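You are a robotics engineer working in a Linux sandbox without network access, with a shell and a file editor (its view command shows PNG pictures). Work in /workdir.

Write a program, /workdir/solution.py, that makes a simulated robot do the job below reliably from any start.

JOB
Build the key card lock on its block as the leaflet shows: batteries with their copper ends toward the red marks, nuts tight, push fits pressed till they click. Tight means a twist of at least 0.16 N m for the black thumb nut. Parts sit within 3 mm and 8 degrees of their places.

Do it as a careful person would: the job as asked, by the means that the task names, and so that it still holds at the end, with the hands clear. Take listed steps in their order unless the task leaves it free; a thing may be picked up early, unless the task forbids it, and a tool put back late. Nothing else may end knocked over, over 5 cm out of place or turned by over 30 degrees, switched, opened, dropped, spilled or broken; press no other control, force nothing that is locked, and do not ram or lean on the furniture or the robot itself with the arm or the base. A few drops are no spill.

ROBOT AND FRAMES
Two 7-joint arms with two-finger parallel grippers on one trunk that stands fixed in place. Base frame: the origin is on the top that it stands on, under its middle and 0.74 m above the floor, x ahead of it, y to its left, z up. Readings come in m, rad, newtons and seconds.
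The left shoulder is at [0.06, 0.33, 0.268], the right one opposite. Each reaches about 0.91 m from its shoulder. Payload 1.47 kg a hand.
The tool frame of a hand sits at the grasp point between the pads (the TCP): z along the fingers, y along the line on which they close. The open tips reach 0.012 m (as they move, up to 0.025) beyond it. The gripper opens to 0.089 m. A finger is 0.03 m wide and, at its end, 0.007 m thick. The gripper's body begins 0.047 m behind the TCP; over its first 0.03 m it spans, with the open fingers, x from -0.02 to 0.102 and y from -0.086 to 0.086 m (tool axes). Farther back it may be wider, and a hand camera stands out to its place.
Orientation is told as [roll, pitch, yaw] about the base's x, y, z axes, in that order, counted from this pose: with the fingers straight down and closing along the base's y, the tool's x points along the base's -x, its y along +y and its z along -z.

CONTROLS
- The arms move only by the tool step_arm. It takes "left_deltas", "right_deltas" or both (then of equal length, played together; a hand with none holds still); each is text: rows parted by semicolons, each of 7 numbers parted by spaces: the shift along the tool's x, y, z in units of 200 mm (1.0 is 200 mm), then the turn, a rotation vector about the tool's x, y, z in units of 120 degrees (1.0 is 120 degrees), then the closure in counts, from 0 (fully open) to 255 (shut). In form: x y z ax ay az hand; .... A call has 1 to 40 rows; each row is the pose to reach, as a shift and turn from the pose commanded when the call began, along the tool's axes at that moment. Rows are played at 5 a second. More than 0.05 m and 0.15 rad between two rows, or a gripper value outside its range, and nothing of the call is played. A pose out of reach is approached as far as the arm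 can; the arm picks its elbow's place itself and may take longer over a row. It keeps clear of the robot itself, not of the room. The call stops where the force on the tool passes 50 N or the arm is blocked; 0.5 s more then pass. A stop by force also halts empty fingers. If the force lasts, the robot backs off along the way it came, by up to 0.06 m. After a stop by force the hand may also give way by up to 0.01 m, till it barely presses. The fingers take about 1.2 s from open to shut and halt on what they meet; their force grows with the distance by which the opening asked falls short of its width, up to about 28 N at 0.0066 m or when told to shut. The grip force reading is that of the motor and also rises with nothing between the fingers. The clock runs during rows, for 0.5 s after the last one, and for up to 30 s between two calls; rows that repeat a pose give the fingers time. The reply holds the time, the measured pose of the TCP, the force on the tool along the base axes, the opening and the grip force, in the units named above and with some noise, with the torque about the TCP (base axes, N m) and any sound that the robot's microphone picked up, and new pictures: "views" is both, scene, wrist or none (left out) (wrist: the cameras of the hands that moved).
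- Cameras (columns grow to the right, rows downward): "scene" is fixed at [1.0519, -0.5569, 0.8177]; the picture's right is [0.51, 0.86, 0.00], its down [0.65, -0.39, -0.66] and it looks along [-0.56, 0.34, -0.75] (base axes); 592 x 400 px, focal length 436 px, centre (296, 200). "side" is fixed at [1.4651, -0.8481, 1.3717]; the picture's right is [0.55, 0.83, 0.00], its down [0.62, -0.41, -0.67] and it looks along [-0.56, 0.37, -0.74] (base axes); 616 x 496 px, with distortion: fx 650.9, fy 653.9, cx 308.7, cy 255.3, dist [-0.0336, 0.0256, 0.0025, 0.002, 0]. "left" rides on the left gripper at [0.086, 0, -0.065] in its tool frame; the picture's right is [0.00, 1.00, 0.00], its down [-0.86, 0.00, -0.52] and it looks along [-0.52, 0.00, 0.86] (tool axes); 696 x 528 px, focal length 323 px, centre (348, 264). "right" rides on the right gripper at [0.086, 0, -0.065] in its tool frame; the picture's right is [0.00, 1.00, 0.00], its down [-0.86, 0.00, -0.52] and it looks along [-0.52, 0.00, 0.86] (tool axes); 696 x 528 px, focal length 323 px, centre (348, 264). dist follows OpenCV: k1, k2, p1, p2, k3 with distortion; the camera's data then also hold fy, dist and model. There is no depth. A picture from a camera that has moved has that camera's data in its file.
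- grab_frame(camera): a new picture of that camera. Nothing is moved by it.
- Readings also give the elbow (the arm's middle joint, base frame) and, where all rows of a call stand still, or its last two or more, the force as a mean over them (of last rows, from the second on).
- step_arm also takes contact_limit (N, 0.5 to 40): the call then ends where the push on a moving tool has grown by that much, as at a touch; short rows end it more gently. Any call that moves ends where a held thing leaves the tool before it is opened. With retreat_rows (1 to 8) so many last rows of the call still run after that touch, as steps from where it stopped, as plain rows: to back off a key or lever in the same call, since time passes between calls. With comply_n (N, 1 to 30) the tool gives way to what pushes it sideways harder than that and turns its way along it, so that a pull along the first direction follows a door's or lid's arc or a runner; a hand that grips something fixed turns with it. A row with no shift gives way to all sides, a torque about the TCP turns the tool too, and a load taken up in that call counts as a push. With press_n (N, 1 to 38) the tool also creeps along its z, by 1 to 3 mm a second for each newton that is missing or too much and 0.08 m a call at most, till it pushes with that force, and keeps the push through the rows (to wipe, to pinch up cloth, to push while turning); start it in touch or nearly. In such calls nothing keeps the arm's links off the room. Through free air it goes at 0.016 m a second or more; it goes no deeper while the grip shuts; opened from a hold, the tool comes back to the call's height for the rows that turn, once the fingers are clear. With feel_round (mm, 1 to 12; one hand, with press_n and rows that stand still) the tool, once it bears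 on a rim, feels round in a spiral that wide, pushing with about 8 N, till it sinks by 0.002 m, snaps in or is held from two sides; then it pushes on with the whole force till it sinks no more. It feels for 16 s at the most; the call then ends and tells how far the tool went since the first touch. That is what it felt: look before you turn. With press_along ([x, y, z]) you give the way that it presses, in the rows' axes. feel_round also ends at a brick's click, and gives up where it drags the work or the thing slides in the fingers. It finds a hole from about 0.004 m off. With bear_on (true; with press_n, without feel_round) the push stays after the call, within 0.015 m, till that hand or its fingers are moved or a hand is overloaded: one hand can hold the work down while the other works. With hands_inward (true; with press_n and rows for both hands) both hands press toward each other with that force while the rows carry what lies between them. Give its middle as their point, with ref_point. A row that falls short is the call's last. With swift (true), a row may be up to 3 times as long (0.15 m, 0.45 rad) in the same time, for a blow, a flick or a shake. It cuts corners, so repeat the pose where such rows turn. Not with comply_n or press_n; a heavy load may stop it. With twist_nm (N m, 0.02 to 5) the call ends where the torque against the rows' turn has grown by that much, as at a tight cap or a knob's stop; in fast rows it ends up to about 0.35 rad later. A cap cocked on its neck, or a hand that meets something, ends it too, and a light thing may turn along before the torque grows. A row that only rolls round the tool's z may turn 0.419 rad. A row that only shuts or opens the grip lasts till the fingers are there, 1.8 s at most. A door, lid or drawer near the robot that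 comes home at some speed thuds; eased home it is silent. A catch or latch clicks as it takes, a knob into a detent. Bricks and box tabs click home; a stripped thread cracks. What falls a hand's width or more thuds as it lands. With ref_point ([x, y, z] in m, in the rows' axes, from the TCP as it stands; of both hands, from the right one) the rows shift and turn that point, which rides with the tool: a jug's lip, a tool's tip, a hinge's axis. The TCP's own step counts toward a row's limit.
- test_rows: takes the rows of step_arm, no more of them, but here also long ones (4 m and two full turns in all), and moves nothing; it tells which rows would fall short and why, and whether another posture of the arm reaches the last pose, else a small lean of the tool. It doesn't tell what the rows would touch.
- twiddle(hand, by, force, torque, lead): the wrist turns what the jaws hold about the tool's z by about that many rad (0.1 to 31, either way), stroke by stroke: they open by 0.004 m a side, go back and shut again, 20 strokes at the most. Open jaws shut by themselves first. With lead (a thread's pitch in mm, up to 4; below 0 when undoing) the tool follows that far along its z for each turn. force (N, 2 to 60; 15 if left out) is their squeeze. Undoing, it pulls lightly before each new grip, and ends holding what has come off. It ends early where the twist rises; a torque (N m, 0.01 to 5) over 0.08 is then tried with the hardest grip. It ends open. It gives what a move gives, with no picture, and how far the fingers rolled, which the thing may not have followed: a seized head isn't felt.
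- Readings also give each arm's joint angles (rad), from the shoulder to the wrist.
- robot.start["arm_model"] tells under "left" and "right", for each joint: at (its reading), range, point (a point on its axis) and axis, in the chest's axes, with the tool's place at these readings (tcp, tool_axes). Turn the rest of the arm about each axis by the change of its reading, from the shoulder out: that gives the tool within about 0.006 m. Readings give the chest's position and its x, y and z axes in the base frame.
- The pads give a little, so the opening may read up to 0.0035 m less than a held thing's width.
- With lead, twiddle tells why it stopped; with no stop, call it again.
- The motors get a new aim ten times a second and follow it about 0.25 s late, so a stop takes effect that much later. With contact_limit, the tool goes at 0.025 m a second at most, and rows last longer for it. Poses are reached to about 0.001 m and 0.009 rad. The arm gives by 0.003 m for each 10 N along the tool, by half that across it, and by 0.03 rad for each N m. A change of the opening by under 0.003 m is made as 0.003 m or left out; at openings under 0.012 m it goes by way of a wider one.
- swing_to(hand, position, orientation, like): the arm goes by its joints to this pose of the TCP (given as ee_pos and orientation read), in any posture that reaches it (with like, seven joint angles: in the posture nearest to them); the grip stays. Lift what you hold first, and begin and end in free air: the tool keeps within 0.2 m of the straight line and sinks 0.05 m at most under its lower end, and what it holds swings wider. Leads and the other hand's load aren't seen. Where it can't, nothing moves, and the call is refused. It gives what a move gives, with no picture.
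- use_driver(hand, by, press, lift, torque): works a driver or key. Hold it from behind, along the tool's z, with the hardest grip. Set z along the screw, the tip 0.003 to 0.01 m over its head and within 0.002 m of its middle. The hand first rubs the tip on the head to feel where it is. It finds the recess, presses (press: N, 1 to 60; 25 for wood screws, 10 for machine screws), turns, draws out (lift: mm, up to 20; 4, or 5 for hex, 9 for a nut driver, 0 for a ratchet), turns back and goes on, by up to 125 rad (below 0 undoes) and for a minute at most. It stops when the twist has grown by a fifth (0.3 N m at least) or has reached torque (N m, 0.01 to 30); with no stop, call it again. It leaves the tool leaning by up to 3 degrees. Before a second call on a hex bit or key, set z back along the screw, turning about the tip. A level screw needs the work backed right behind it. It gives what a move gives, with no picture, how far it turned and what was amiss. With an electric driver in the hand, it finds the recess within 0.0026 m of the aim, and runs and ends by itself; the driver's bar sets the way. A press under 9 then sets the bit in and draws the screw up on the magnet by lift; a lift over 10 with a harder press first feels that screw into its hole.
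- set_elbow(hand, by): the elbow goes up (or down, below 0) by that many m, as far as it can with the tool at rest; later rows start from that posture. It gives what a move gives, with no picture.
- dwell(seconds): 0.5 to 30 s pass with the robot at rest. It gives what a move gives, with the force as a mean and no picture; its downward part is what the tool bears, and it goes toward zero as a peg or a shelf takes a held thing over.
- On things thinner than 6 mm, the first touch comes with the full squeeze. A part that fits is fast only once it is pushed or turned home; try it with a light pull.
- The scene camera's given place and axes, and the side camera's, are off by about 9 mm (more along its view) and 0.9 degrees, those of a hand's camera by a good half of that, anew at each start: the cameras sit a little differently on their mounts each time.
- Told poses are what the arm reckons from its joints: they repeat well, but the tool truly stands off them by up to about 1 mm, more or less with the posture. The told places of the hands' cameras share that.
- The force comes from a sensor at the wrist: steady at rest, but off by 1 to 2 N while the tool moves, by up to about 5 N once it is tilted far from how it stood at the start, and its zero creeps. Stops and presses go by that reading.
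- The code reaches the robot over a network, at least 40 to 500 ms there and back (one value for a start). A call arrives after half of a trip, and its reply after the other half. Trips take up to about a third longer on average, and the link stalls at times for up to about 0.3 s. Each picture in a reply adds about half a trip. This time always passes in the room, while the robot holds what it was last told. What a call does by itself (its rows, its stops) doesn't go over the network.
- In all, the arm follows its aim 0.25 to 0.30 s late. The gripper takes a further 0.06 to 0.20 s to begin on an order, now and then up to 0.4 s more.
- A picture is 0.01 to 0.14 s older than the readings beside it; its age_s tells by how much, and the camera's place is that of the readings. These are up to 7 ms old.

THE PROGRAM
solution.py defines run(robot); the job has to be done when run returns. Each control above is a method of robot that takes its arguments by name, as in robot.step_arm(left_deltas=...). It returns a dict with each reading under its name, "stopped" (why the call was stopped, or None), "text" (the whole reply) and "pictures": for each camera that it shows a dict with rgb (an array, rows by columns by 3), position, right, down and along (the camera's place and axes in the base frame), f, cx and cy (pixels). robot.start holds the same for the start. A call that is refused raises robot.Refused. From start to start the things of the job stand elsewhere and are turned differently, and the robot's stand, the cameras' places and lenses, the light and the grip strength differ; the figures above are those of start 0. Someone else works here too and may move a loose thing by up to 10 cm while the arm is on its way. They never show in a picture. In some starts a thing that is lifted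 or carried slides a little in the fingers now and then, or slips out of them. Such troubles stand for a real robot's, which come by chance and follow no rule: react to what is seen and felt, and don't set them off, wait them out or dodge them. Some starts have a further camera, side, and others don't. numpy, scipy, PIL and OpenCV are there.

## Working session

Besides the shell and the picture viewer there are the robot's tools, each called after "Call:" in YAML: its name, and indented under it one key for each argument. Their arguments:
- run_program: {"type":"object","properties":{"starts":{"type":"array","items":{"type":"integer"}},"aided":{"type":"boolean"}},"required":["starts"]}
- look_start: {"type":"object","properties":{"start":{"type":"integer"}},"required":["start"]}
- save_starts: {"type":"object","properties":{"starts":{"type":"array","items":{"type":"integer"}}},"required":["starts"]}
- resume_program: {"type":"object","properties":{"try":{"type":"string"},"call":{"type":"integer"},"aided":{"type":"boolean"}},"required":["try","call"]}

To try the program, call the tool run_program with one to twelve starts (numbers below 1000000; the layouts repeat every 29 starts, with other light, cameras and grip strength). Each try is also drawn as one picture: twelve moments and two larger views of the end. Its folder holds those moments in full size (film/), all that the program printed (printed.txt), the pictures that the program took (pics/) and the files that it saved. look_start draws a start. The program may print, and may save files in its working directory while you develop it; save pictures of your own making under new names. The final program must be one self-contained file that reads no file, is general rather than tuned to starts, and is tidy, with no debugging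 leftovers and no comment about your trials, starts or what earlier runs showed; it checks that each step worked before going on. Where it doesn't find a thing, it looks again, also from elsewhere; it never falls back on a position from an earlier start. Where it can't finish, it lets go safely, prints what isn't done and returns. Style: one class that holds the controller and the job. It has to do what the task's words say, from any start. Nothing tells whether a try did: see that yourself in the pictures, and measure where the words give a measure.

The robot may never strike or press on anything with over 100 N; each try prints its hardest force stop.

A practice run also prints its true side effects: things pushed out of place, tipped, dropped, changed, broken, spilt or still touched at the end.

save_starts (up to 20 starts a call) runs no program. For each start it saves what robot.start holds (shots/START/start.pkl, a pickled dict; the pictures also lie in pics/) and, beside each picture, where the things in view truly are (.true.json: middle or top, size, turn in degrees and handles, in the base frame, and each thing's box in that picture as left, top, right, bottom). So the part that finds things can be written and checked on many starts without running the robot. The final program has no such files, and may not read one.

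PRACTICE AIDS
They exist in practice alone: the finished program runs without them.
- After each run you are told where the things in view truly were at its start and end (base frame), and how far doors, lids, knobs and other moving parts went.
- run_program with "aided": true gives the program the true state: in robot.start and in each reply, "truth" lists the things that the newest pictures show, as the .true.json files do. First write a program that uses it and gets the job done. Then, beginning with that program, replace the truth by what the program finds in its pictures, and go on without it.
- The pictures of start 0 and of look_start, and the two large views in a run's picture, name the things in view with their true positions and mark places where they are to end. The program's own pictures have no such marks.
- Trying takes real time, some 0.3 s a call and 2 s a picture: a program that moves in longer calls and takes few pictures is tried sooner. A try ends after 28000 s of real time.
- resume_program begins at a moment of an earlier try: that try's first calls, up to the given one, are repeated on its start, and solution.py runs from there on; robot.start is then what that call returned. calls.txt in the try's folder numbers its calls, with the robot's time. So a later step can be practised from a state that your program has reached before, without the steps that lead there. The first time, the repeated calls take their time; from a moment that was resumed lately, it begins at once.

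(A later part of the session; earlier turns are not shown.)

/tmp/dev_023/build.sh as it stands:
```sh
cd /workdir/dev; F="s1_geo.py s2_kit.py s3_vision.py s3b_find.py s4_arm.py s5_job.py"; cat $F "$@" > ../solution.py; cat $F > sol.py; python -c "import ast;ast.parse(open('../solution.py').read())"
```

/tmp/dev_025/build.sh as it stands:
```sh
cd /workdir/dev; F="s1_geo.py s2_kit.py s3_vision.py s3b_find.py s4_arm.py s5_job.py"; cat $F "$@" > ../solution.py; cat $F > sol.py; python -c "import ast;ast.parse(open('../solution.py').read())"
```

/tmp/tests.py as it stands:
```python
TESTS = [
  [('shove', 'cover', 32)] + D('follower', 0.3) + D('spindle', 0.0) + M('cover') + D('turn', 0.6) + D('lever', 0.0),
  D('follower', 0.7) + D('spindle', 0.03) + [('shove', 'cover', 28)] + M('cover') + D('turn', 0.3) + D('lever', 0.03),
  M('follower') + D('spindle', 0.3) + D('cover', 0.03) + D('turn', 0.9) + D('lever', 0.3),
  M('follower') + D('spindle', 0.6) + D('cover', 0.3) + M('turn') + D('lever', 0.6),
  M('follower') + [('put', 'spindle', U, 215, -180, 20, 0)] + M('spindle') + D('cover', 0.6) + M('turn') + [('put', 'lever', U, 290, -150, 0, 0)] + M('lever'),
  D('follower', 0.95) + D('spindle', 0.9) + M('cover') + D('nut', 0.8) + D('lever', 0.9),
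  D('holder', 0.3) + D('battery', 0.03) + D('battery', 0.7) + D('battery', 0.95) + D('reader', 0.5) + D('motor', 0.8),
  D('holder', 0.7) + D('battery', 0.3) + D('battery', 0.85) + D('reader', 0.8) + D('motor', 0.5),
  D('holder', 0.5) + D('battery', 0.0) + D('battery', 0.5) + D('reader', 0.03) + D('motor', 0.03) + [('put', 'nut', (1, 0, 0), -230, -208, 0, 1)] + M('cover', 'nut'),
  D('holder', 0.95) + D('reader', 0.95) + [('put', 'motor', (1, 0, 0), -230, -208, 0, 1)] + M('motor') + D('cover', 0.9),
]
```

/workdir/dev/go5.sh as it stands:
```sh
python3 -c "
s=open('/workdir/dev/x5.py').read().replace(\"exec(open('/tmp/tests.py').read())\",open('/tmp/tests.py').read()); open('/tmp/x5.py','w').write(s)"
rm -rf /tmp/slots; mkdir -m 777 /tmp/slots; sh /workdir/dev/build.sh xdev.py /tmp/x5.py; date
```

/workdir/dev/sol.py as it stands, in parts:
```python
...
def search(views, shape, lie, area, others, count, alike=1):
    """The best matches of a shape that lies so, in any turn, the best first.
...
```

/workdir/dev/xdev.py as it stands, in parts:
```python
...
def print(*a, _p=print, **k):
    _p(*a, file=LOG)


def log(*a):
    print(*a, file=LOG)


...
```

Call:
run_program:
  starts: [121,122,123,124,126,127,128,129,130,132]
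  aided: true

```text
start 121: the program ran to its end; ended at 1776 s after 961 calls; force stops 0; side effects: none; picture: runs/027_start121/film.png
truly, at the start (base frame, m): lock test block middle [0.537, -0.228, 0.051], turned -5.0 degrees; brass follower middle [0.773, -0.275, 0.015], turned -25.0 degrees; square spindle middle [0.772, -0.362, 0.033], turned -5.0 degrees; lock cover middle [0.527, -0.344, 0.025], turned -5.0 degrees; battery holder middle [0.24, -0.359, 0.016], turned -1.0 degrees; lock battery middle [0.205, -0.229, 0.015], turned -5.0 degrees; lock battery middle [0.29, -0.236, 0.015], turned 175.0 degrees; lock battery middle [0.201, -0.284, 0.015], turned 175.0 degrees; lock battery middle [0.286, -0.291, 0.015], turned -5.0 degrees; card reader module middle [0.382, -0.416, 0.019], turned -5.0 degrees; clutch motor middle [0.461, -0.422, 0.017], turned 65.0 degrees; black thumb nut middle [0.545, -0.429, 0.015], turned -5.0 degrees; black thumb nut middle [0.607, -0.434, 0.015], turned -5.0 degrees; lever handle middle [0.849, -0.337, 0.029], turned -5.0 degrees; privacy turn middle [0.675, -0.439, 0.02], turned 25.0 degrees; door lock leaflet middle [0.591, 0.017, 0.133], turned -9.0 degrees
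truly, at the end (base frame, m): lock test block middle [0.537, -0.228, 0.051], turned -5.0 degrees; brass follower middle [0.773, -0.275, 0.015], turned -25.0 degrees; square spindle middle [0.772, -0.362, 0.033], turned -5.0 degrees; lock cover middle [0.527, -0.344, 0.025], turned -5.0 degrees; battery holder middle [0.305, -0.322, 0.018], turned 0.0 degrees; lock battery middle [0.425, -0.299, 0.015], turned -7.0 degrees; lock battery middle [0.436, -0.234, 0.058], turned -4.0 degrees; lock battery middle [0.433, -0.205, 0.058], turned -5.0 degrees; lock battery middle [0.286, -0.294, 0.015], turned -3.0 degrees; card reader module middle [0.382, -0.416, 0.019], turned -5.0 degrees; clutch motor middle [0.461, -0.422, 0.017], turned 65.0 degrees; black thumb nut middle [0.546, -0.429, 0.015], turned -5.0 degrees; black thumb nut middle [0.607, -0.434, 0.015], turned -5.0 degrees; lever handle middle [0.849, -0.337, 0.029], turned -5.0 degrees; privacy turn middle [0.675, -0.439, 0.02], turned 25.0 degrees; door lock kit board middle [0.531, -0.302, 0.016], turned -5.0 degrees

start 122: the program ran to its end; ended at 1807 s after 1145 calls; force stops 0; side effects: none; picture: runs/027_start122/film.png
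truly, at the start (base frame, m): lock test block middle [0.535, -0.253, 0.051], turned -6.0 degrees; brass follower middle [0.77, -0.308, 0.015], turned -26.0 degrees; square spindle middle [0.766, -0.395, 0.033], turned -6.0 degrees; lock cover middle [0.522, -0.37, 0.025], turned -6.0 degrees; battery holder middle [0.235, -0.375, 0.016], turned -2.0 degrees; lock battery middle [0.204, -0.244, 0.015], turned -6.0 degrees; lock battery middle [0.288, -0.254, 0.015], turned 174.0 degrees; lock battery middle [0.198, -0.299, 0.015], turned 174.0 degrees; lock battery middle [0.282, -0.309, 0.015], turned -6.0 degrees; card reader module middle [0.375, -0.437, 0.019], turned -6.0 degrees; clutch motor middle [0.453, -0.445, 0.017], turned 64.0 degrees; black thumb nut middle [0.538, -0.455, 0.015], turned -6.0 degrees; black thumb nut middle [0.599, -0.462, 0.015], turned -6.0 degrees; lever handle middle [0.844, -0.373, 0.029], turned -6.0 degrees; privacy turn middle [0.667, -0.47, 0.02], turned 24.0 degrees; door lock leaflet middle [0.612, 0.014, 0.133], turned 9.0 degrees
truly, at the end (base frame, m): lock test block middle [0.535, -0.253, 0.051], turned -6.0 degrees; brass follower middle [0.628, -0.264, 0.058], turned -8.0 degrees; square spindle middle [0.785, -0.395, 0.025], turned 174.0 degrees; lock cover middle [0.535, -0.254, 0.065], turned -6.0 degrees; battery holder middle [0.235, -0.375, 0.016], turned -2.0 degrees; lock battery middle [0.204, -0.244, 0.015], turned -6.0 degrees; lock battery middle [0.288, -0.254, 0.015], turned 174.0 degrees; lock battery middle [0.198, -0.299, 0.015], turned 174.0 degrees; lock battery middle [0.283, -0.309, 0.015], turned -6.0 degrees; card reader module middle [0.375, -0.437, 0.019], turned -6.0 degrees; clutch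 motor middle [0.453, -0.445, 0.017], turned 64.0 degrees; black thumb nut middle [0.538, -0.455, 0.015], turned -6.0 degrees; black thumb nut middle [0.599, -0.462, 0.015], turned -6.0 degrees; lever handle middle [0.508, -0.376, 0.019], turned 89.0 degrees; privacy turn middle [0.672, -0.269, 0.094], turned -6.0 degrees; door lock kit board middle [0.527, -0.328, 0.016], turned -6.0 degrees

start 123: the program ran to its end; ended at 1076 s after 652 calls; force stops 0; side effects: none; picture: runs/027_start123/film.png
truly, at the start (base frame, m): lock test block middle [0.548, -0.289, 0.051], turned -13.0 degrees; brass follower middle [0.776, -0.369, 0.015], turned -33.0 degrees; square spindle middle [0.762, -0.455, 0.033], turned -13.0 degrees; lock cover middle [0.523, -0.403, 0.025], turned -13.0 degrees; battery holder middle [0.236, -0.378, 0.016], turned -9.0 degrees; lock battery middle [0.22, -0.244, 0.015], turned -13.0 degrees; lock battery middle [0.303, -0.263, 0.015], turned 167.0 degrees; lock battery middle [0.208, -0.298, 0.015], turned 167.0 degrees; lock battery middle [0.291, -0.316, 0.015], turned -13.0 degrees; card reader module middle [0.369, -0.454, 0.019], turned -13.0 degrees; clutch motor middle [0.446, -0.471, 0.017], turned 57.0 degrees; black thumb nut middle [0.529, -0.489, 0.015], turned -13.0 degrees; black thumb nut middle [0.589, -0.503, 0.015], turned -13.0 degrees; lever handle middle [0.842, -0.441, 0.029], turned -13.0 degrees; privacy turn middle [0.656, -0.518, 0.02], turned 17.0 degrees; door lock leaflet middle [0.439, -0.018, 0.133], turned -3.0 degrees
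truly, at the end (base frame, m): lock test block middle [0.548, -0.289, 0.051], turned -13.0 degrees; brass follower middle [0.639, -0.309, 0.058], turned -12.0 degrees; square spindle middle [0.645, -0.31, 0.076], turned -12.0 degrees; lock cover middle [0.549, -0.289, 0.065], turned -13.0 degrees; battery holder middle [0.236, -0.378, 0.016], turned -9.0 degrees; lock battery middle [0.22, -0.244, 0.015], turned -13.0 degrees; lock battery middle [0.303, -0.263, 0.015], turned 167.0 degrees; lock battery middle [0.208, -0.298, 0.015], turned 167.0 degrees; lock battery middle [0.291, -0.316, 0.015], turned -13.0 degrees; card reader module middle [0.369, -0.454, 0.019], turned -13.0 degrees; clutch motor middle [0.446, -0.471, 0.017], turned 57.0 degrees; black thumb nut middle [0.529, -0.489, 0.015], turned -13.0 degrees; black thumb nut middle [0.589, -0.503, 0.015], turned -13.0 degrees; lever handle middle [0.509, -0.407, 0.029], turned 180.0 degrees; privacy turn middle [0.683, -0.319, 0.094], turned -13.0 degrees; door lock kit board middle [0.532, -0.362, 0.016], turned -13.0 degrees

start 124: the program ran to its end; ended at 1772 s after 920 calls; force stops 0; side effects: none; picture: runs/027_start124/film.png
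truly, at the start (base frame, m): lock test block middle [0.526, -0.101, 0.051], turned 8.0 degrees; brass follower middle [0.768, -0.097, 0.015], turned -12.0 degrees; square spindle middle [0.785, -0.182, 0.033], turned 8.0 degrees; lock cover middle [0.542, -0.217, 0.025], turned 8.0 degrees; battery holder middle [0.265, -0.294, 0.016], turned 12.0 degrees; lock battery middle [0.203, -0.174, 0.015], turned 8.0 degrees; lock battery middle [0.287, -0.163, 0.015], turned -172.0 degrees; lock battery middle [0.21, -0.229, 0.015], turned -172.0 degrees; lock battery middle [0.295, -0.217, 0.015], turned 8.0 degrees; card reader module middle [0.416, -0.319, 0.019], turned 8.0 degrees; clutch motor middle [0.494, -0.308, 0.017], turned 78.0 degrees; black thumb nut middle [0.578, -0.296, 0.015], turned 8.0 degrees; black thumb nut middle [0.64, -0.288, 0.015], turned 8.0 degrees; lever handle middle [0.855, -0.141, 0.029], turned 8.0 degrees; privacy turn middle [0.707, -0.278, 0.02], turned 38.0 degrees; door lock leaflet middle [0.541, 0.132, 0.133], turned 5.0 degrees
truly, at the end (base frame, m): lock test block middle [0.526, -0.102, 0.051], turned 8.0 degrees; brass follower middle [0.635, -0.104, 0.073], turned 101.0 degrees; square spindle middle [0.655, -0.116, 0.064], turned -126.0 degrees; lock cover middle [0.544, -0.225, 0.025], turned 8.0 degrees; battery holder middle [0.265, -0.294, 0.016], turned 12.0 degrees; lock battery middle [0.203, -0.174, 0.015], turned 8.0 degrees; lock battery middle [0.287, -0.163, 0.015], turned -172.0 degrees; lock battery middle [0.21, -0.229, 0.015], turned -172.0 degrees; lock battery middle [0.295, -0.217, 0.015], turned 8.0 degrees; card reader module middle [0.416, -0.319, 0.019], turned 8.0 degrees; clutch motor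 middle [0.494, -0.308, 0.017], turned 78.0 degrees; black thumb nut middle [0.578, -0.296, 0.015], turned 8.0 degrees; black thumb nut middle [0.64, -0.288, 0.015], turned 8.0 degrees; lever handle middle [0.651, -0.172, 0.053], turned 105.0 degrees; privacy turn middle [0.663, -0.083, 0.094], turned 8.0 degrees; door lock kit board middle [0.536, -0.176, 0.016], turned 8.0 degrees

start 126: the program ran to its end; ended at 1906 s after 1381 calls; force stops 0; side effects: none; picture: runs/027_start126/film.png
truly, at the start (base frame, m): lock test block middle [0.537, -0.238, 0.051], turned -6.0 degrees; brass follower middle [0.773, -0.289, 0.015], turned -26.0 degrees; square spindle middle [0.77, -0.376, 0.033], turned -6.0 degrees; lock cover middle [0.526, -0.354, 0.025], turned -6.0 degrees; battery holder middle [0.239, -0.364, 0.016], turned -2.0 degrees; lock battery middle [0.206, -0.234, 0.015], turned -6.0 degrees; lock battery middle [0.291, -0.242, 0.015], turned 174.0 degrees; lock battery middle [0.201, -0.288, 0.015], turned 174.0 degrees; lock battery middle [0.286, -0.297, 0.015], turned -6.0 degrees; card reader module middle [0.38, -0.423, 0.019], turned -6.0 degrees; clutch motor middle [0.458, -0.431, 0.017], turned 64.0 degrees; black thumb nut middle [0.543, -0.439, 0.015], turned -6.0 degrees; black thumb nut middle [0.605, -0.445, 0.015], turned -6.0 degrees; lever handle middle [0.848, -0.353, 0.029], turned -6.0 degrees; privacy turn middle [0.672, -0.452, 0.02], turned 24.0 degrees; door lock leaflet middle [0.632, -0.015, 0.133], turned 2.0 degrees
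truly, at the end (base frame, m): lock test block middle [0.535, -0.236, 0.051], turned -6.0 degrees; brass follower middle [0.628, -0.246, 0.06], turned -4.0 degrees; square spindle middle [0.637, -0.246, 0.076], turned -4.0 degrees; lock cover middle [0.591, -0.347, 0.025], turned -4.0 degrees; battery holder middle [0.238, -0.364, 0.016], turned -2.0 degrees; lock battery middle [0.206, -0.233, 0.015], turned -6.0 degrees; lock battery middle [0.29, -0.241, 0.015], turned 174.0 degrees; lock battery middle [0.2, -0.288, 0.015], turned 174.0 degrees; lock battery middle [0.285, -0.296, 0.015], turned -6.0 degrees; card reader module middle [0.379, -0.423, 0.019], turned -6.0 degrees; clutch motor middle [0.458, -0.431, 0.017], turned 64.0 degrees; black thumb nut middle [0.542, -0.439, 0.015], turned -6.0 degrees; black thumb nut middle [0.604, -0.445, 0.015], turned -6.0 degrees; lever handle middle [0.847, -0.352, 0.029], turned -6.0 degrees; privacy turn middle [0.672, -0.452, 0.02], turned 24.0 degrees; door lock kit board middle [0.53, -0.312, 0.016], turned -6.0 degrees

start 127: the program ran to its end; ended at 1831 s after 958 calls; force stops 0; side effects: none; picture: runs/027_start127/film.png
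truly, at the start (base frame, m): lock test block middle [0.524, -0.173, 0.051], turned 1.0 degrees; brass follower middle [0.764, -0.197, 0.015], turned -19.0 degrees; square spindle middle [0.771, -0.284, 0.033], turned 1.0 degrees; lock cover middle [0.526, -0.29, 0.025], turned 1.0 degrees; battery holder middle [0.242, -0.333, 0.016], turned 5.0 degrees; lock battery middle [0.195, -0.208, 0.015], turned 1.0 degrees; lock battery middle [0.279, -0.206, 0.015], turned -179.0 degrees; lock battery middle [0.195, -0.263, 0.015], turned -179.0 degrees; lock battery middle [0.281, -0.261, 0.015], turned 1.0 degrees; card reader module middle [0.389, -0.376, 0.019], turned 1.0 degrees; clutch motor middle [0.468, -0.374, 0.017], turned 71.0 degrees; black thumb nut middle [0.553, -0.373, 0.015], turned 1.0 degrees; black thumb nut middle [0.615, -0.372, 0.015], turned 1.0 degrees; lever handle middle [0.845, -0.251, 0.029], turned 1.0 degrees; privacy turn middle [0.683, -0.37, 0.02], turned 31.0 degrees; door lock leaflet middle [0.603, 0.111, 0.133], turned 10.0 degrees
truly, at the end (base frame, m): lock test block middle [0.524, -0.173, 0.051], turned 1.0 degrees; brass follower middle [0.764, -0.197, 0.015], turned -19.0 degrees; square spindle middle [0.771, -0.284, 0.033], turned 1.0 degrees; lock cover middle [0.526, -0.29, 0.025], turned 1.0 degrees; battery holder middle [0.447, -0.175, 0.059], turned 1.0 degrees; lock battery middle [0.476, -0.183, 0.062], turned 1.0 degrees; lock battery middle [0.419, -0.184, 0.062], turned 1.0 degrees; lock battery middle [0.196, -0.262, 0.015], turned -179.0 degrees; lock battery middle [0.447, -0.255, 0.015], turned 1.0 degrees; card reader module middle [0.439, -0.234, 0.025], turned -92.0 degrees; clutch motor middle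 [0.468, -0.374, 0.017], turned 71.0 degrees; black thumb nut middle [0.553, -0.373, 0.015], turned 1.0 degrees; black thumb nut middle [0.615, -0.371, 0.015], turned 1.0 degrees; lever handle middle [0.846, -0.251, 0.029], turned 1.0 degrees; privacy turn middle [0.683, -0.37, 0.02], turned 31.0 degrees; door lock kit board middle [0.525, -0.248, 0.016], turned 1.0 degrees

start 128: the program ran to its end; ended at 1606 s after 825 calls; force stops 0; side effects: none; picture: runs/027_start128/film.png
truly, at the start (base frame, m): lock test block middle [0.546, -0.224, 0.051], turned -4.0 degrees; brass follower middle [0.783, -0.27, 0.015], turned -24.0 degrees; square spindle middle [0.782, -0.357, 0.033], turned -4.0 degrees; lock cover middle [0.537, -0.341, 0.025], turned -4.0 degrees; battery holder middle [0.25, -0.358, 0.016], turned 0.0 degrees; lock battery middle [0.215, -0.229, 0.015], turned -4.0 degrees; lock battery middle [0.299, -0.235, 0.015], turned 176.0 degrees; lock battery middle [0.21, -0.284, 0.015], turned 176.0 degrees; lock battery middle [0.295, -0.29, 0.015], turned -4.0 degrees; card reader module middle [0.392, -0.414, 0.019], turned -4.0 degrees; clutch motor middle [0.471, -0.42, 0.017], turned 66.0 degrees; black thumb nut middle [0.556, -0.426, 0.015], turned -4.0 degrees; black thumb nut middle [0.618, -0.43, 0.015], turned -4.0 degrees; lever handle middle [0.859, -0.331, 0.029], turned -4.0 degrees; privacy turn middle [0.686, -0.435, 0.02], turned 26.0 degrees; door lock leaflet middle [0.629, 0.052, 0.133], turned -11.0 degrees
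truly, at the end (base frame, m): lock test block middle [0.546, -0.224, 0.051], turned -4.0 degrees; brass follower middle [0.783, -0.27, 0.015], turned -24.0 degrees; square spindle middle [0.782, -0.357, 0.033], turned -4.0 degrees; lock cover middle [0.546, -0.237, 0.074], turned -4.0 degrees; battery holder middle [0.469, -0.219, 0.059], turned -4.0 degrees; lock battery middle [0.215, -0.229, 0.015], turned -4.0 degrees; lock battery middle [0.299, -0.235, 0.015], turned 176.0 degrees; lock battery middle [0.21, -0.283, 0.015], turned 176.0 degrees; lock battery middle [0.295, -0.29, 0.015], turned -4.0 degrees; card reader module middle [0.557, -0.225, 0.061], turned -3.0 degrees; clutch motor middle [0.603, -0.229, 0.06], turned -4.0 degrees; black thumb nut middle [0.556, -0.426, 0.015], turned -4.0 degrees; black thumb nut middle [0.618, -0.43, 0.015], turned -4.0 degrees; lever handle middle [0.859, -0.331, 0.029], turned -4.0 degrees; privacy turn middle [0.686, -0.435, 0.02], turned 26.0 degrees; door lock kit board middle [0.54, -0.299, 0.016], turned -4.0 degrees

start 129: the program ran to its end; ended at 1585 s after 986 calls; force stops 0; side effects: none; picture: runs/027_start129/film.png
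truly, at the start (base frame, m): lock test block middle [0.552, -0.2, 0.051], turned 1.0 degrees; brass follower middle [0.792, -0.225, 0.015], turned -19.0 degrees; square spindle middle [0.798, -0.312, 0.033], turned 1.0 degrees; lock cover middle [0.553, -0.317, 0.025], turned 1.0 degrees; battery holder middle [0.269, -0.358, 0.016], turned 5.0 degrees; lock battery middle [0.222, -0.232, 0.015], turned 1.0 degrees; lock battery middle [0.307, -0.231, 0.015], turned -179.0 degrees; lock battery middle [0.223, -0.287, 0.015], turned -179.0 degrees; lock battery middle [0.308, -0.286, 0.015], turned 1.0 degrees; card reader module middle [0.415, -0.401, 0.019], turned 1.0 degrees; clutch motor middle [0.494, -0.4, 0.017], turned 71.0 degrees; black thumb nut middle [0.579, -0.399, 0.015], turned 1.0 degrees; black thumb nut middle [0.641, -0.399, 0.015], turned 1.0 degrees; lever handle middle [0.873, -0.28, 0.029], turned 1.0 degrees; privacy turn middle [0.709, -0.398, 0.02], turned 31.0 degrees; door lock leaflet middle [0.608, 0.074, 0.133], turned 4.0 degrees
truly, at the end (base frame, m): lock test block middle [0.552, -0.199, 0.051], turned 1.0 degrees; brass follower middle [0.646, -0.199, 0.058], turned 0.0 degrees; square spindle middle [0.507, -0.372, 0.016], turned -122.0 degrees; lock cover middle [0.552, -0.198, 0.065], turned 1.0 degrees; battery holder middle [0.269, -0.358, 0.016], turned 5.0 degrees; lock battery middle [0.222, -0.231, 0.015], turned 1.0 degrees; lock battery middle [0.307, -0.231, 0.015], turned -179.0 degrees; lock battery middle [0.223, -0.286, 0.015], turned -179.0 degrees; lock battery middle [0.308, -0.286, 0.015], turned 1.0 degrees; card reader module middle [0.415, -0.401, 0.019], turned 1.0 degrees; clutch motor middle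 [0.494, -0.4, 0.017], turned 71.0 degrees; black thumb nut middle [0.579, -0.399, 0.015], turned 1.0 degrees; black thumb nut middle [0.641, -0.399, 0.015], turned 1.0 degrees; lever handle middle [0.648, -0.247, 0.059], turned 55.0 degrees; privacy turn middle [0.69, -0.198, 0.094], turned 0.0 degrees; door lock kit board middle [0.553, -0.275, 0.016], turned 1.0 degrees

start 130: the program ran to its end; ended at 1792 s after 929 calls; force stops 0; side effects: none; picture: runs/027_start130/film.png
truly, at the start (base frame, m): lock test block middle [0.535, -0.177, 0.051], turned 1.0 degrees; brass follower middle [0.775, -0.202, 0.015], turned -19.0 degrees; square spindle middle [0.781, -0.289, 0.033], turned 1.0 degrees; lock cover middle [0.537, -0.294, 0.025], turned 1.0 degrees; battery holder middle [0.252, -0.335, 0.016], turned 5.0 degrees; lock battery middle [0.206, -0.209, 0.015], turned 1.0 degrees; lock battery middle [0.29, -0.208, 0.015], turned -179.0 degrees; lock battery middle [0.206, -0.264, 0.015], turned -179.0 degrees; lock battery middle [0.291, -0.263, 0.015], turned 1.0 degrees; card reader module middle [0.398, -0.378, 0.019], turned 1.0 degrees; clutch motor middle [0.477, -0.378, 0.017], turned 71.0 degrees; black thumb nut middle [0.562, -0.377, 0.015], turned 1.0 degrees; black thumb nut middle [0.624, -0.376, 0.015], turned 1.0 degrees; lever handle middle [0.856, -0.257, 0.029], turned 1.0 degrees; privacy turn middle [0.692, -0.375, 0.02], turned 31.0 degrees; door lock leaflet middle [0.504, 0.094, 0.133], turned -10.0 degrees
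truly, at the end (base frame, m): lock test block middle [0.535, -0.177, 0.051], turned 1.0 degrees; brass follower middle [0.775, -0.202, 0.015], turned -19.0 degrees; square spindle middle [0.782, -0.289, 0.033], turned 1.0 degrees; lock cover middle [0.537, -0.294, 0.025], turned 1.0 degrees; battery holder middle [0.356, -0.235, 0.028], turned -3.0 degrees; lock battery middle [0.206, -0.209, 0.015], turned 1.0 degrees; lock battery middle [0.29, -0.208, 0.015], turned -179.0 degrees; lock battery middle [0.206, -0.264, 0.015], turned -179.0 degrees; lock battery middle [0.291, -0.263, 0.015], turned 1.0 degrees; card reader module middle [0.398, -0.378, 0.019], turned 1.0 degrees; clutch motor middle [0.477, -0.378, 0.017], turned 71.0 degrees; black thumb nut middle [0.562, -0.377, 0.015], turned 1.0 degrees; black thumb nut middle [0.624, -0.376, 0.015], turned 1.0 degrees; lever handle middle [0.856, -0.257, 0.029], turned 1.0 degrees; privacy turn middle [0.692, -0.375, 0.02], turned 31.0 degrees; door lock kit board middle [0.536, -0.252, 0.016], turned 1.0 degrees

start 132: the program ran to its end; ended at 2025 s after 1073 calls; force stops 0; side effects: none; picture: runs/027_start132/film.png
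truly, at the start (base frame, m): lock test block middle [0.538, -0.189, 0.051], turned 1.0 degrees; brass follower middle [0.778, -0.214, 0.015], turned -19.0 degrees; square spindle middle [0.784, -0.301, 0.033], turned 1.0 degrees; lock cover middle [0.539, -0.306, 0.025], turned 1.0 degrees; battery holder middle [0.255, -0.347, 0.016], turned 5.0 degrees; lock battery middle [0.209, -0.221, 0.015], turned 1.0 degrees; lock battery middle [0.293, -0.22, 0.015], turned -179.0 degrees; lock battery middle [0.209, -0.276, 0.015], turned -179.0 degrees; lock battery middle [0.294, -0.275, 0.015], turned 1.0 degrees; card reader module middle [0.402, -0.39, 0.019], turned 1.0 degrees; clutch motor middle [0.481, -0.39, 0.017], turned 71.0 degrees; black thumb nut middle [0.566, -0.388, 0.015], turned 1.0 degrees; black thumb nut middle [0.628, -0.388, 0.015], turned 1.0 degrees; lever handle middle [0.859, -0.269, 0.029], turned 1.0 degrees; privacy turn middle [0.695, -0.387, 0.02], turned 31.0 degrees; door lock leaflet middle [0.569, 0.078, 0.133], turned -11.0 degrees
truly, at the end (base frame, m): lock test block middle [0.538, -0.189, 0.051], turned 1.0 degrees; brass follower middle [0.686, -0.256, 0.015], turned -102.0 degrees; square spindle middle [0.718, -0.244, 0.017], turned -131.0 degrees; lock cover middle [0.538, -0.189, 0.065], turned 1.0 degrees; battery holder middle [0.255, -0.347, 0.016], turned 5.0 degrees; lock battery middle [0.209, -0.221, 0.015], turned 1.0 degrees; lock battery middle [0.293, -0.22, 0.015], turned -179.0 degrees; lock battery middle [0.209, -0.276, 0.015], turned -179.0 degrees; lock battery middle [0.294, -0.275, 0.015], turned 1.0 degrees; card reader module middle [0.402, -0.391, 0.019], turned 1.0 degrees; clutch motor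 middle [0.481, -0.39, 0.017], turned 71.0 degrees; black thumb nut middle [0.577, -0.189, 0.089], turned -6.0 degrees; black thumb nut middle [0.628, -0.388, 0.015], turned 1.0 degrees; lever handle middle [0.694, -0.236, 0.059], turned -51.0 degrees; privacy turn middle [0.696, -0.387, 0.02], turned 31.0 degrees; door lock kit board middle [0.539, -0.264, 0.016], turned 1.0 degrees
```

```bash
cd /workdir
cp /tmp/tests.py dev/tests_027.py
cat > dev/t5.py <<'EOF'
import sys,re
for n in sys.argv[2:]:
    print('\n==',n,end=''); on=False; t=0
    for l in open(f'/workdir/runs/{sys.argv[1]}_start{n}/dev.txt'):
        l=l.strip(); o=None
        r=lambda s:re.sub(r'(-?\d+\.\d*)',lambda m:'%.0f'%float(m[1]),s).replace('-0','0').replace(' | ','|')
        if l.startswith('TEST'): on=True; w=l.split(); o='\n'+(w[1]+' ')*(w[1]!='mount')+w[2]+':'
        elif not on: continue
        elif l.startswith('touch'): t+=1
        elif l.startswith('DROP'): o='drop'+r(l[l.index('('):l.index('|')]).strip()+')'
        elif l.startswith('INSPECT'):
            m=re.search(r'cpu (\S+/\S+).*(\(.*\))',l); o='I'+(m[1].replace('0.','.')+r(m[2])*(float(m[1].split('/')[1])>0.9) if m else '-')
        elif l.startswith('PLAN none'): o='n'
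        elif l.startswith('PLAN'): o='P'+re.search(r'lean (\S+)',l)[1]
        elif l.startswith('DRAG'): o='DRAG'
        elif l.startswith('Looking again'): o='!'+' '.join(l.split()[5:8]).rstrip('.') if 'dropped' not in l else None
        elif l.startswith(('MOUNTED','FAILED')): o=l.split()[0]
        if o:
            if t>3: print(f' t{t}',end='')
            t=0; print(o if o=='n' else ' '+o,end='')
EOF
python3 dev/t5.py 027 121 122 123 124 126 127 128 129 130 132 | cut -c1-330
```

```text
== 121 
holder: P15/15 drop(-223 -108 60) I.77/1.34(-223 -113 0|0 0 4)nnn DRAG !cannot be gripped I.74/1.33(-223 -112 0|0 0 4)nnn DRAG !cannot be gripped I.76/1.35(-223 -112 0|0 0 4)nnn DRAG !cannot be gripped I.76/1.34(-223 -112 0|0 0 4)nnn DRAG !cannot be gripped I.76/1.34(-223 -113 0|0 0 4)nnn DRAG !cannot be gripped I.77/1.33(-223 -
battery: P0/0 drop(-241 -27 61) I.76/1.35(-223 -112 0|0 0 4) I.79/1.48(-247 -32 0|0 0 -180) P7/8 !did not come I.69/1.35(-105 -8 43|0 1 0)nn P22/22 t11 !did not come I.77/1.44(-106 -80 0|0 0 -2)nn P23/27 t12 !did not come I.77/1.42(-105 14 44|0 0 0) I.58/1.04(-139 -200 0|0 0 0)nnnnn DRAG !cannot be gripped I.79/1.40(-100 -14 41|
battery: I.73/1.35(-105 14 41|0 0 0)nnnnn DRAG !cannot be gripped I.79/1.39(-100 -14 41|0 0 2)nnnnn DRAG !cannot be gripped I.82/1.47(-100 -14 41|0 0 0)nnnnn DRAG !cannot be gripped I.83/1.48(-100 -15 41|0 0 0)nnnnn DRAG !cannot be gripped I.81/1.46(-100 -14 41|0 0 0)nnnnn DRAG !cannot be gripped I.79/1.44(-100 -14 41|0 0 0)nnnn
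== 122 
follower: P7/7 !slipped out I.83/1.47(245 -31 0|0 0 -20) P7/7 MOUNTED 
spindle: P7/7 drop(240 -112 59) I.61/.88 I.36/1.05(401 32 8|-69 -69 -69) I.34/1.00(401 82 8|69 -69 69) I.33/.73 I.45/.90 !is not to I.65/.90 I.45/1.06(402 -189 0|64 -80 78) I.38/1.05(400 82 8|69 -69 69) I.65/.97(285 -114 8|-4 -90 -4) I.36/.78 !is not to I.62/.90 I.37/1.05(401 33 8|-69 -69 -69) I.43/1.05(397 -233 17|-63 -78 -78) 
shove cover: 
cover: P0/0 MOUNTED 
turn: P0/0 drop(151 -140 72) I.41/1.05(401 -188 8|64 -79 78) I.35/1.03(402 33 8|-69 -69 -69) I.28/.46 I.63/.95(286 -114 8|-4 -90 -3) I.25/.40 I.90/1.38(149 -139 0|0 0 21) P0/0 MOUNTED 
lever: P31/31 drop(314 -33 60) I.42/1.08(400 -188 8|64 -79 78) I.37/1.06(401 31 8|-69 -69 -69) I.25/.40 I.26/.21 I.41/.56 I.65/1.18(274 -53 10|-19 85 9)n P19/10 FAILED
== 123 
follower: P7/7 MOUNTED 
spindle: P7/7 drop(157 -46 87) I.76/1.31(159 -45 41|0 0 9) P0/0 MOUNTED 
cover: P0/0 !slipped out I.85/1.43(-1 -96 0|0 0 0) P0/0 !slipped out I.88/1.46(5 -111 0|0 0 0) P0/0 MOUNTED 
turn: P0/0 MOUNTED 
lever: P30/30 drop(187 -14 99) I.87/1.29(219 -23 43|3 -180 0)nn P7/7 !had to be I.81/1.20(-23 -75 42|20 -179 0)nn P0/0 !had to be I.79/1.18(-23 -78 43|20 -179 0)nn P0/0 !had to be I.81/1.19(-24 -77 43|-19 179 0)nn P0/0 !had to be I.80/1.16(-23 -77 42|20 -179 0)nn P0/0 !had to be I.80/1.19(-23 -77 43|20 -179 0)nn P0/0 FAILED
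== 124 
follower: P15/15 MOUNTED 
put spindle: P15/15 
spindle: P15/15 !is not where I.87/1.47(216 -181 0|0 0 22) P7/8 t10 MOUNTED 
cover: P0/0 drop(0 -47 99) I.35/.62 I.28/.53 !is not to I.37/.62 I.39/.64 I.27/.53 I.28/.54 !is not to I.38/.64 I.29/.53 !is not to I.36/.63 I.15/.38 I.03/.30 I.21/.53 !is not to I.36/.61 I.27/.54 I.40/.64 I.28/.53 I.17/.45 !is not to I.36/.62 I.07/.08 I.19/.43 I.23/.51 FAILED 
turn: P0/0 MOUNTED 
put lever: P31/31 
lever: P30/30 !is not where I.36/.61 I.29/.53 I.62/1.11(288 -99 3|14 1 6) P33/30 FAILED
== 126 
shove cover: 
follower: P7/7 drop(201 -21 60) I.71/1.31(237 -21 0|0 0 -163) P7/7 !slipped out I.79/1.42(230 -16 0|-6 1 -179) P4/8 t4 MOUNTED 
spindle: P7/7 drop(245 -114 22) I.84/1.17(245 -115 0|0 0 44) P7/8 P7/8 t39 MOUNTED 
cover: P0/0 t60 !keeps catching on P0/0 !is not where I.84/1.55(59 -101 0|0 0 1) P0/0 t55 !keeps catching on P0/0 t59 !keeps catching on P0/0 t47 !keeps catching on P0/0 t55 !keeps catching on P1/0 t60 FAILED
== 127 
holder: P15/15 drop(-140 -47 88) I.80/1.42(-139 -47 41|0 0 1) P7/8 MOUNTED 
battery: P0/0 drop(-203 -23 64) I.94/1.64(-205 -21 0|0 0 125) P45/45 !did not arrive P30/30 !has something in I.90/1.63(-205 -22 0|0 0 126) P45/45 DRAG !did not arrive P37/40 !did not arrive P0/0 MOUNTED 
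battery: P8/7 drop(-78 -20 88) I.94/1.59(-78 -80 0|0 0 -1)n P22/22 MOUNTED 
reader: P0/0 drop(-19 -39 86) I.16/.12 I.17/.28 I.16/.32 I.10/.24 I.22/.36 !is not to I.13/.26 I.26/.36 I.18/.32 I.13/.11 I.14/.29 !is not to I.15/.13 I.16/.29 I.18/.33 I.12/.29 I.10/.26 !is not to I.16/.11 I.18/.30 I.14/.29 I.18/.33 I.24/.27 FAILED
== 128 
holder: P15/15 drop(-88 -6 87) I.80/1.25(-81 -7 48|0 0 0) P0/0 MOUNTED 
reader: P0/0 drop(4 -9 87) I.63/1.08(2 -10 42|0 1 1) P29/30 MOUNTED 
put motor:nnnnnnnnnn FAILED 
motor: P0/0 MOUNTED 
cover: P0/0 drop(-1 -11 106) I.07/.12 I.17/.37 !is not to I.08/.14 I.04/.40 I.07/.17 I.04/.10 !is not to I.13/.22 I.06/.42 I.19/.37 !is not to I.15/.44 I.11/.28 I.05/.38 I.18/.31 !is not to I.17/.25 I.05/.42 I.05/.44 I.08/.56 I.06/.24 !is not to I.18/.26 I.12/.29 I.19/.35 I.23/.42 FAILED
== 129 
follower: P15/15 MOUNTED 
spindle: P15/15 drop(201 -80 62) I.80/1.29(210 -78 8|121 9 122)nn P13/13 !had to be I.80/1.24(-64 -157 9|106 -23 99)nn P14/14 !had to be I.83/1.25(-67 -157 8|107 -20 101)nn P14/14 !had to be I.81/1.27(-67 -157 8|107 -20 101)nn P14/14 !had to be I.83/1.26(-66 -156 8|106 -21 100)nn P14/14 !had to be I.79/1.25(-66 -157 8|107 -20 10
cover: P0/0 drop(0 -113 62) I.79/1.22(-68 -158 8|107 -20 101) I.82/1.34(0 -113 0|0 0 0) P0/0 MOUNTED 
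turn: P0/0 drop(140 -21 94) I.80/1.37(141 -24 74|0 0 -180) P0/0 MOUNTED 
lever: P31/31 drop(254 -24 72) I.74/1.38(204 -69 14|-28 92 28)n P10/10 !is not where I.61/1.21(200 -13 15|-24 89 32)n P15/10 !had to be I.70/1.25(-76 -86 14|-35 90 34) P39/90 !did not arrive P54/90 !did not arrive P31/90 !did not come I.23/.45 I.24/.21 I.14/.13 I.27/.22 I.09/.06 FAILED
== 130 
holder: P15/15 drop(-182 -77 60) I.06/.12 I.14/.36 !is not to I.07/.14 I.14/.35 I.05/.02 !is not to I.07/.13 I.16/.34 !is not to I.08/.14 I.12/.36 !is not to I.06/.14 I.15/.39 I.16/.39 !is not to I.07/.14 I.14/.37 FAILED 
battery: P0/0 !has something in I.07/.12 I.13/.34 I.88/1.59(-245 -28 0|0 0 180) P0/0 DRAG !has something in I.07/.12 I.12/.33 I.88/1.59(-245 -28 0|0 0 180) P7/8 DRAG !has something in I.08/.15 I.16/.34 I.89/1.59(-245 -28 0|0 0 180) P7/8 DRAG !has something in I.07/.11 I.13/.39 I.87/1.58(-245 -28 0|0 0 180) P7/8 DRAG FAILED
== 132 
follower: P15/15 drop(106 -1 87) I.72/1.17(146 -75 0|0 0 -101)nnn DRAG !cannot be gripped I.73/1.25(146 -75 0|0 0 -104)nnn DRAG !cannot be gripped I.76/1.29(146 -74 0|0 0 -104)nnn DRAG !cannot be gripped I.75/1.25(146 -75 0|0 0 -105)nnn DRAG !cannot be gripped I.75/1.28(146 -75 0|0 0 -105)nnn DRAG !cannot be gripped I.72/1.25(14
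spindle: P7/8 drop(114 -12 88) I.63/1.13(146 -75 0|0 0 133) I.73/.82 I.48/.60 I.37/.57 I.79/.97(203 -57 5|-5 -80 4)nnnn DRAG !cannot be gripped I.79/.94(203 -58 5|-5 -80 4) I.59/.79 I.34/.53nnnn DRAG !cannot be gripped I.83/1.00(204 -58 4|-5 -81 4)nnnn DRAG !cannot be gripped I.81/.98(204 -58 4|-5 -81 4)nnnn DRAG !cannot be grip
cover: P0/0 MOUNTED 
nut: P0/0 drop(36 -41 95) I.75/.91(204 -58 5|-6 -81 4) I.53/.64 I.24/.40 I.79/.94(204 -58 5|-5 -81 3) I.95/1.67(31 -91 0|0 0 14) P0/0 MOUNTED 
lever: P31/31 drop(122 -4 105) I.54/.92(147 -75 0|0 0 -106) I.51/.87 I.29/.49 I.48/.85 I.17/.18 I.20/.26 I.17/.13 I.20/.29 FAILED
```

```bash
cd /workdir; python3 - <<'EOF'
import glob,re,numpy as np
for f in sorted(glob.glob('runs/02[0-7]_*/log.txt')):
    B=open(f).read().split('#### ')[1:]
    for i,b in enumerate(B):
        if 'left the tool' in b:
            h='left' if '(left hand)' in b else 'right'
            def get(b,k):
                m=re.search(k+r': (.*)',b); return eval(m[1]) if m else None
            j=i-1
            while j>0 and (get(B[j],h+'_grip_force') is None or get(B[j],h+'_grip_force')>10): j-=1
            j+=1
            while get(B[j],h+'_ee_pos') is None: j+=1
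            d=np.array(get(b,h+'_ee_pos'))-get(B[j],h+'_ee_pos')
            print(f[5:-8],b.split()[:2],'w %.0f'%(get(B[j],h+'_gripper_width')*1000),'dt %.1f'%(get(b,'time_s')-get(B[j],'time_s')),'horiz %.0f up %.0f'%(np.hypot(*d[:2])*1000,d[2]*1000),'thud' in b+B[min(i+1,len(B)-1)])
EOF
grep -A8 -m1 "^DRAG" runs/027_start121/dev.txt | cut -c1-120 | head -4;  grep -A8 -m1 "^DRAG" runs/027_start132/dev.txt | cut -c1-140 | head -5; grep -A5 "^TEST shove" runs/027_start12[26]/dev.txt -h | grep -v TOUCH | cut -c1-120; grep -h -B3 "TROUBLE the arm did not" runs/027_start12[79]/dev.txt | grep -v "PLAN\|CHECK\|confirm\|^--" | cut -c1-220 | head -12
```

```text
020_start20 ['141', 'step_arm'] w 21 dt 6.2 horiz 242 up 67 False
021_start5 ['274', 'step_arm'] w 32 dt 3.3 horiz 1 up 103 False
021_start6 ['290', 'swing_to'] w 14 dt 4.7 horiz 222 up 119 False
021_start9 ['974', 'swing_to'] w 14 dt 102.7 horiz 28 up 74 False
023_start71 ['122', 'step_arm'] w 14 dt 2.9 horiz 1 up 60 False
023_start71 ['466', 'swing_to'] w 22 dt 130.9 horiz 1 up 102 False
025_start104 ['157', 'swing_to'] w 14 dt 6.2 horiz 123 up 81 False
025_start104 ['414', 'step_arm'] w 8 dt 3.1 horiz 0 up 60 False
026_start118 ['63', 'step_arm'] w 26 dt 5.9 horiz 149 up 62 False
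026_start119 ['157', 'step_arm'] w 17 dt 1.6 horiz 1 up 21 False
027_start122 ['56', 'step_arm'] w 26 dt 3.1 horiz 1 up 103 False
027_start123 ['154', 'swing_to'] w 58 dt 4.0 horiz 35 up 75 False
027_start123 ['209', 'swing_to'] w 58 dt 4.1 horiz 12 up 108 True
027_start126 ['121', 'swing_to'] w 26 dt 5.3 horiz 9 up 102 True
DRAG holder (-222.75 -112.78 -0.08 | -0.00 0.00 4.47)
    FORGET holder
TROUBLE the holder cannot be gripped where it seems to lie at call 103 tool (-209.37 -114.11 132.12 | -39.71 -175.56 0.0
    UNKNOWN holder [-223.36 -112.41    9.92] yaw 5 tilt 5 size [0.118, 0.039, 0.016]
DRAG follower (146.46 -74.51 0.07 | -0.01 0.01 -101.43)
    FORGET follower
TROUBLE the follower cannot be gripped where it seems to lie at call 103 tool (83.68 9.54 181.47 | 44.00 159.49 -5.80) q [ 0.27  0.29  0.07 
    UNKNOWN follower [147.07 -69.81   7.05] yaw -103 tilt 180 size [0.037, 0.026, 0.013]
Looking again, since the follower cannot be gripped where it seems to lie.
TEST shove cover [28] 1255 s
    touch tip [   1.4  -159.96   40.08] F [-0.1 -0.8  0.7] M [0.15 0.03 0.02] w 0.0
    press 6 tip [   2.17 -133.38   40.01] F [-0.9 -3.9  5.5] M [0.06 0.02 0.03] w 0.0
    UNKNOWN spindle [ 265.02 -112.25   17.  ] yaw -180 tilt 124 size [0.017, 0.017, 0.051]
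TEST mount cover [None] 1273 s
--
TEST shove cover [32] 68 s
    touch tip [   0.04 -159.56   39.75] F [0.2 0.  1. ] M [ 0.01  0.03 -0.01] w 0.0
    press 6 tip [   1.06 -129.66   39.67] F [-0.2 -3.6  6.4] M [-0.06  0.    0.  ] w 0.0
TEST mount follower [0.3] 114 s
CHECKPOINT 53_follower call 53
    taken w 13.6 27.8 q [ 0.9   0.    0.08  2.7  -0.91  1.    2.64]
    REFUSED swing_to it found no way there; nothing moved {'hand': 'right', 'position': [0.43076186485959156, -0.18412726611578512, 0.1408004930888779], 'orientation': [0.007007244645160069, 0.7818259709779336, 0.0246572
TROUBLE the arm did not arrive at call 210 tool (-212.42 -11.70 132.86 | 133.24 -69.00 54.88) q [ 0.97 -0.27  0.05  2.69 -0.76  1.19  2.42]
    taken w 13.6 28.6 q [ 0.95 -0.01  0.04  2.72 -0.93  1.    2.66]
    REFUSED swing_to it found no way there; nothing moved {'hand': 'right', 'position': [0.43015229330916044, -0.182988527281372, 0.14079921832126377], 'orientation': [-0.006932904973672943, 0.7908601957766375, 0.0151412
TROUBLE the arm did not arrive at call 302 tool (-211.99 -12.88 134.17 | 134.01 -68.11 55.90) q [ 0.96 -0.28  0.07  2.71 -0.78  1.19  2.42]
    taken w 13.6 28.3 q [ 0.81 -0.1   0.07  2.77 -0.88  0.87  2.51]
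    REFUSED swing_to it found no way there; nothing moved {'hand': 'right', 'position': [0.426590382733581, -0.177091096950993, 0.12706710385547104], 'orientation': [-0.3200564404229277, 0.6259700968654802, -0.1716047516
TROUBLE the arm did not arrive at call 344 tool (-209.34 -16.01 120.22 | 139.35 -70.56 47.02) q [ 0.84 -0.33  0.08  2.75 -0.71  1.04  2.3 ]
    taken w 18.1 28.0 q [-0.12  0.66  0.02  1.64  0.36  1.44 -2.56]
    REFUSED swing_to it found no way there; nothing moved {'hand': 'right', 'position': [0.6283576395942759, -0.23850372324563732, 0.17699424187477505], 'orientation': [1.5705679403594928, -9.447932280037818e-05, -0.9053
TROUBLE the arm did not arrive at call 766 tool (-23.78 -91.17 150.45 | -58.02 -129.55 -14.52) q [-0.1   0.52 -0.01  1.57  0.36  1.64 -2.51]
```

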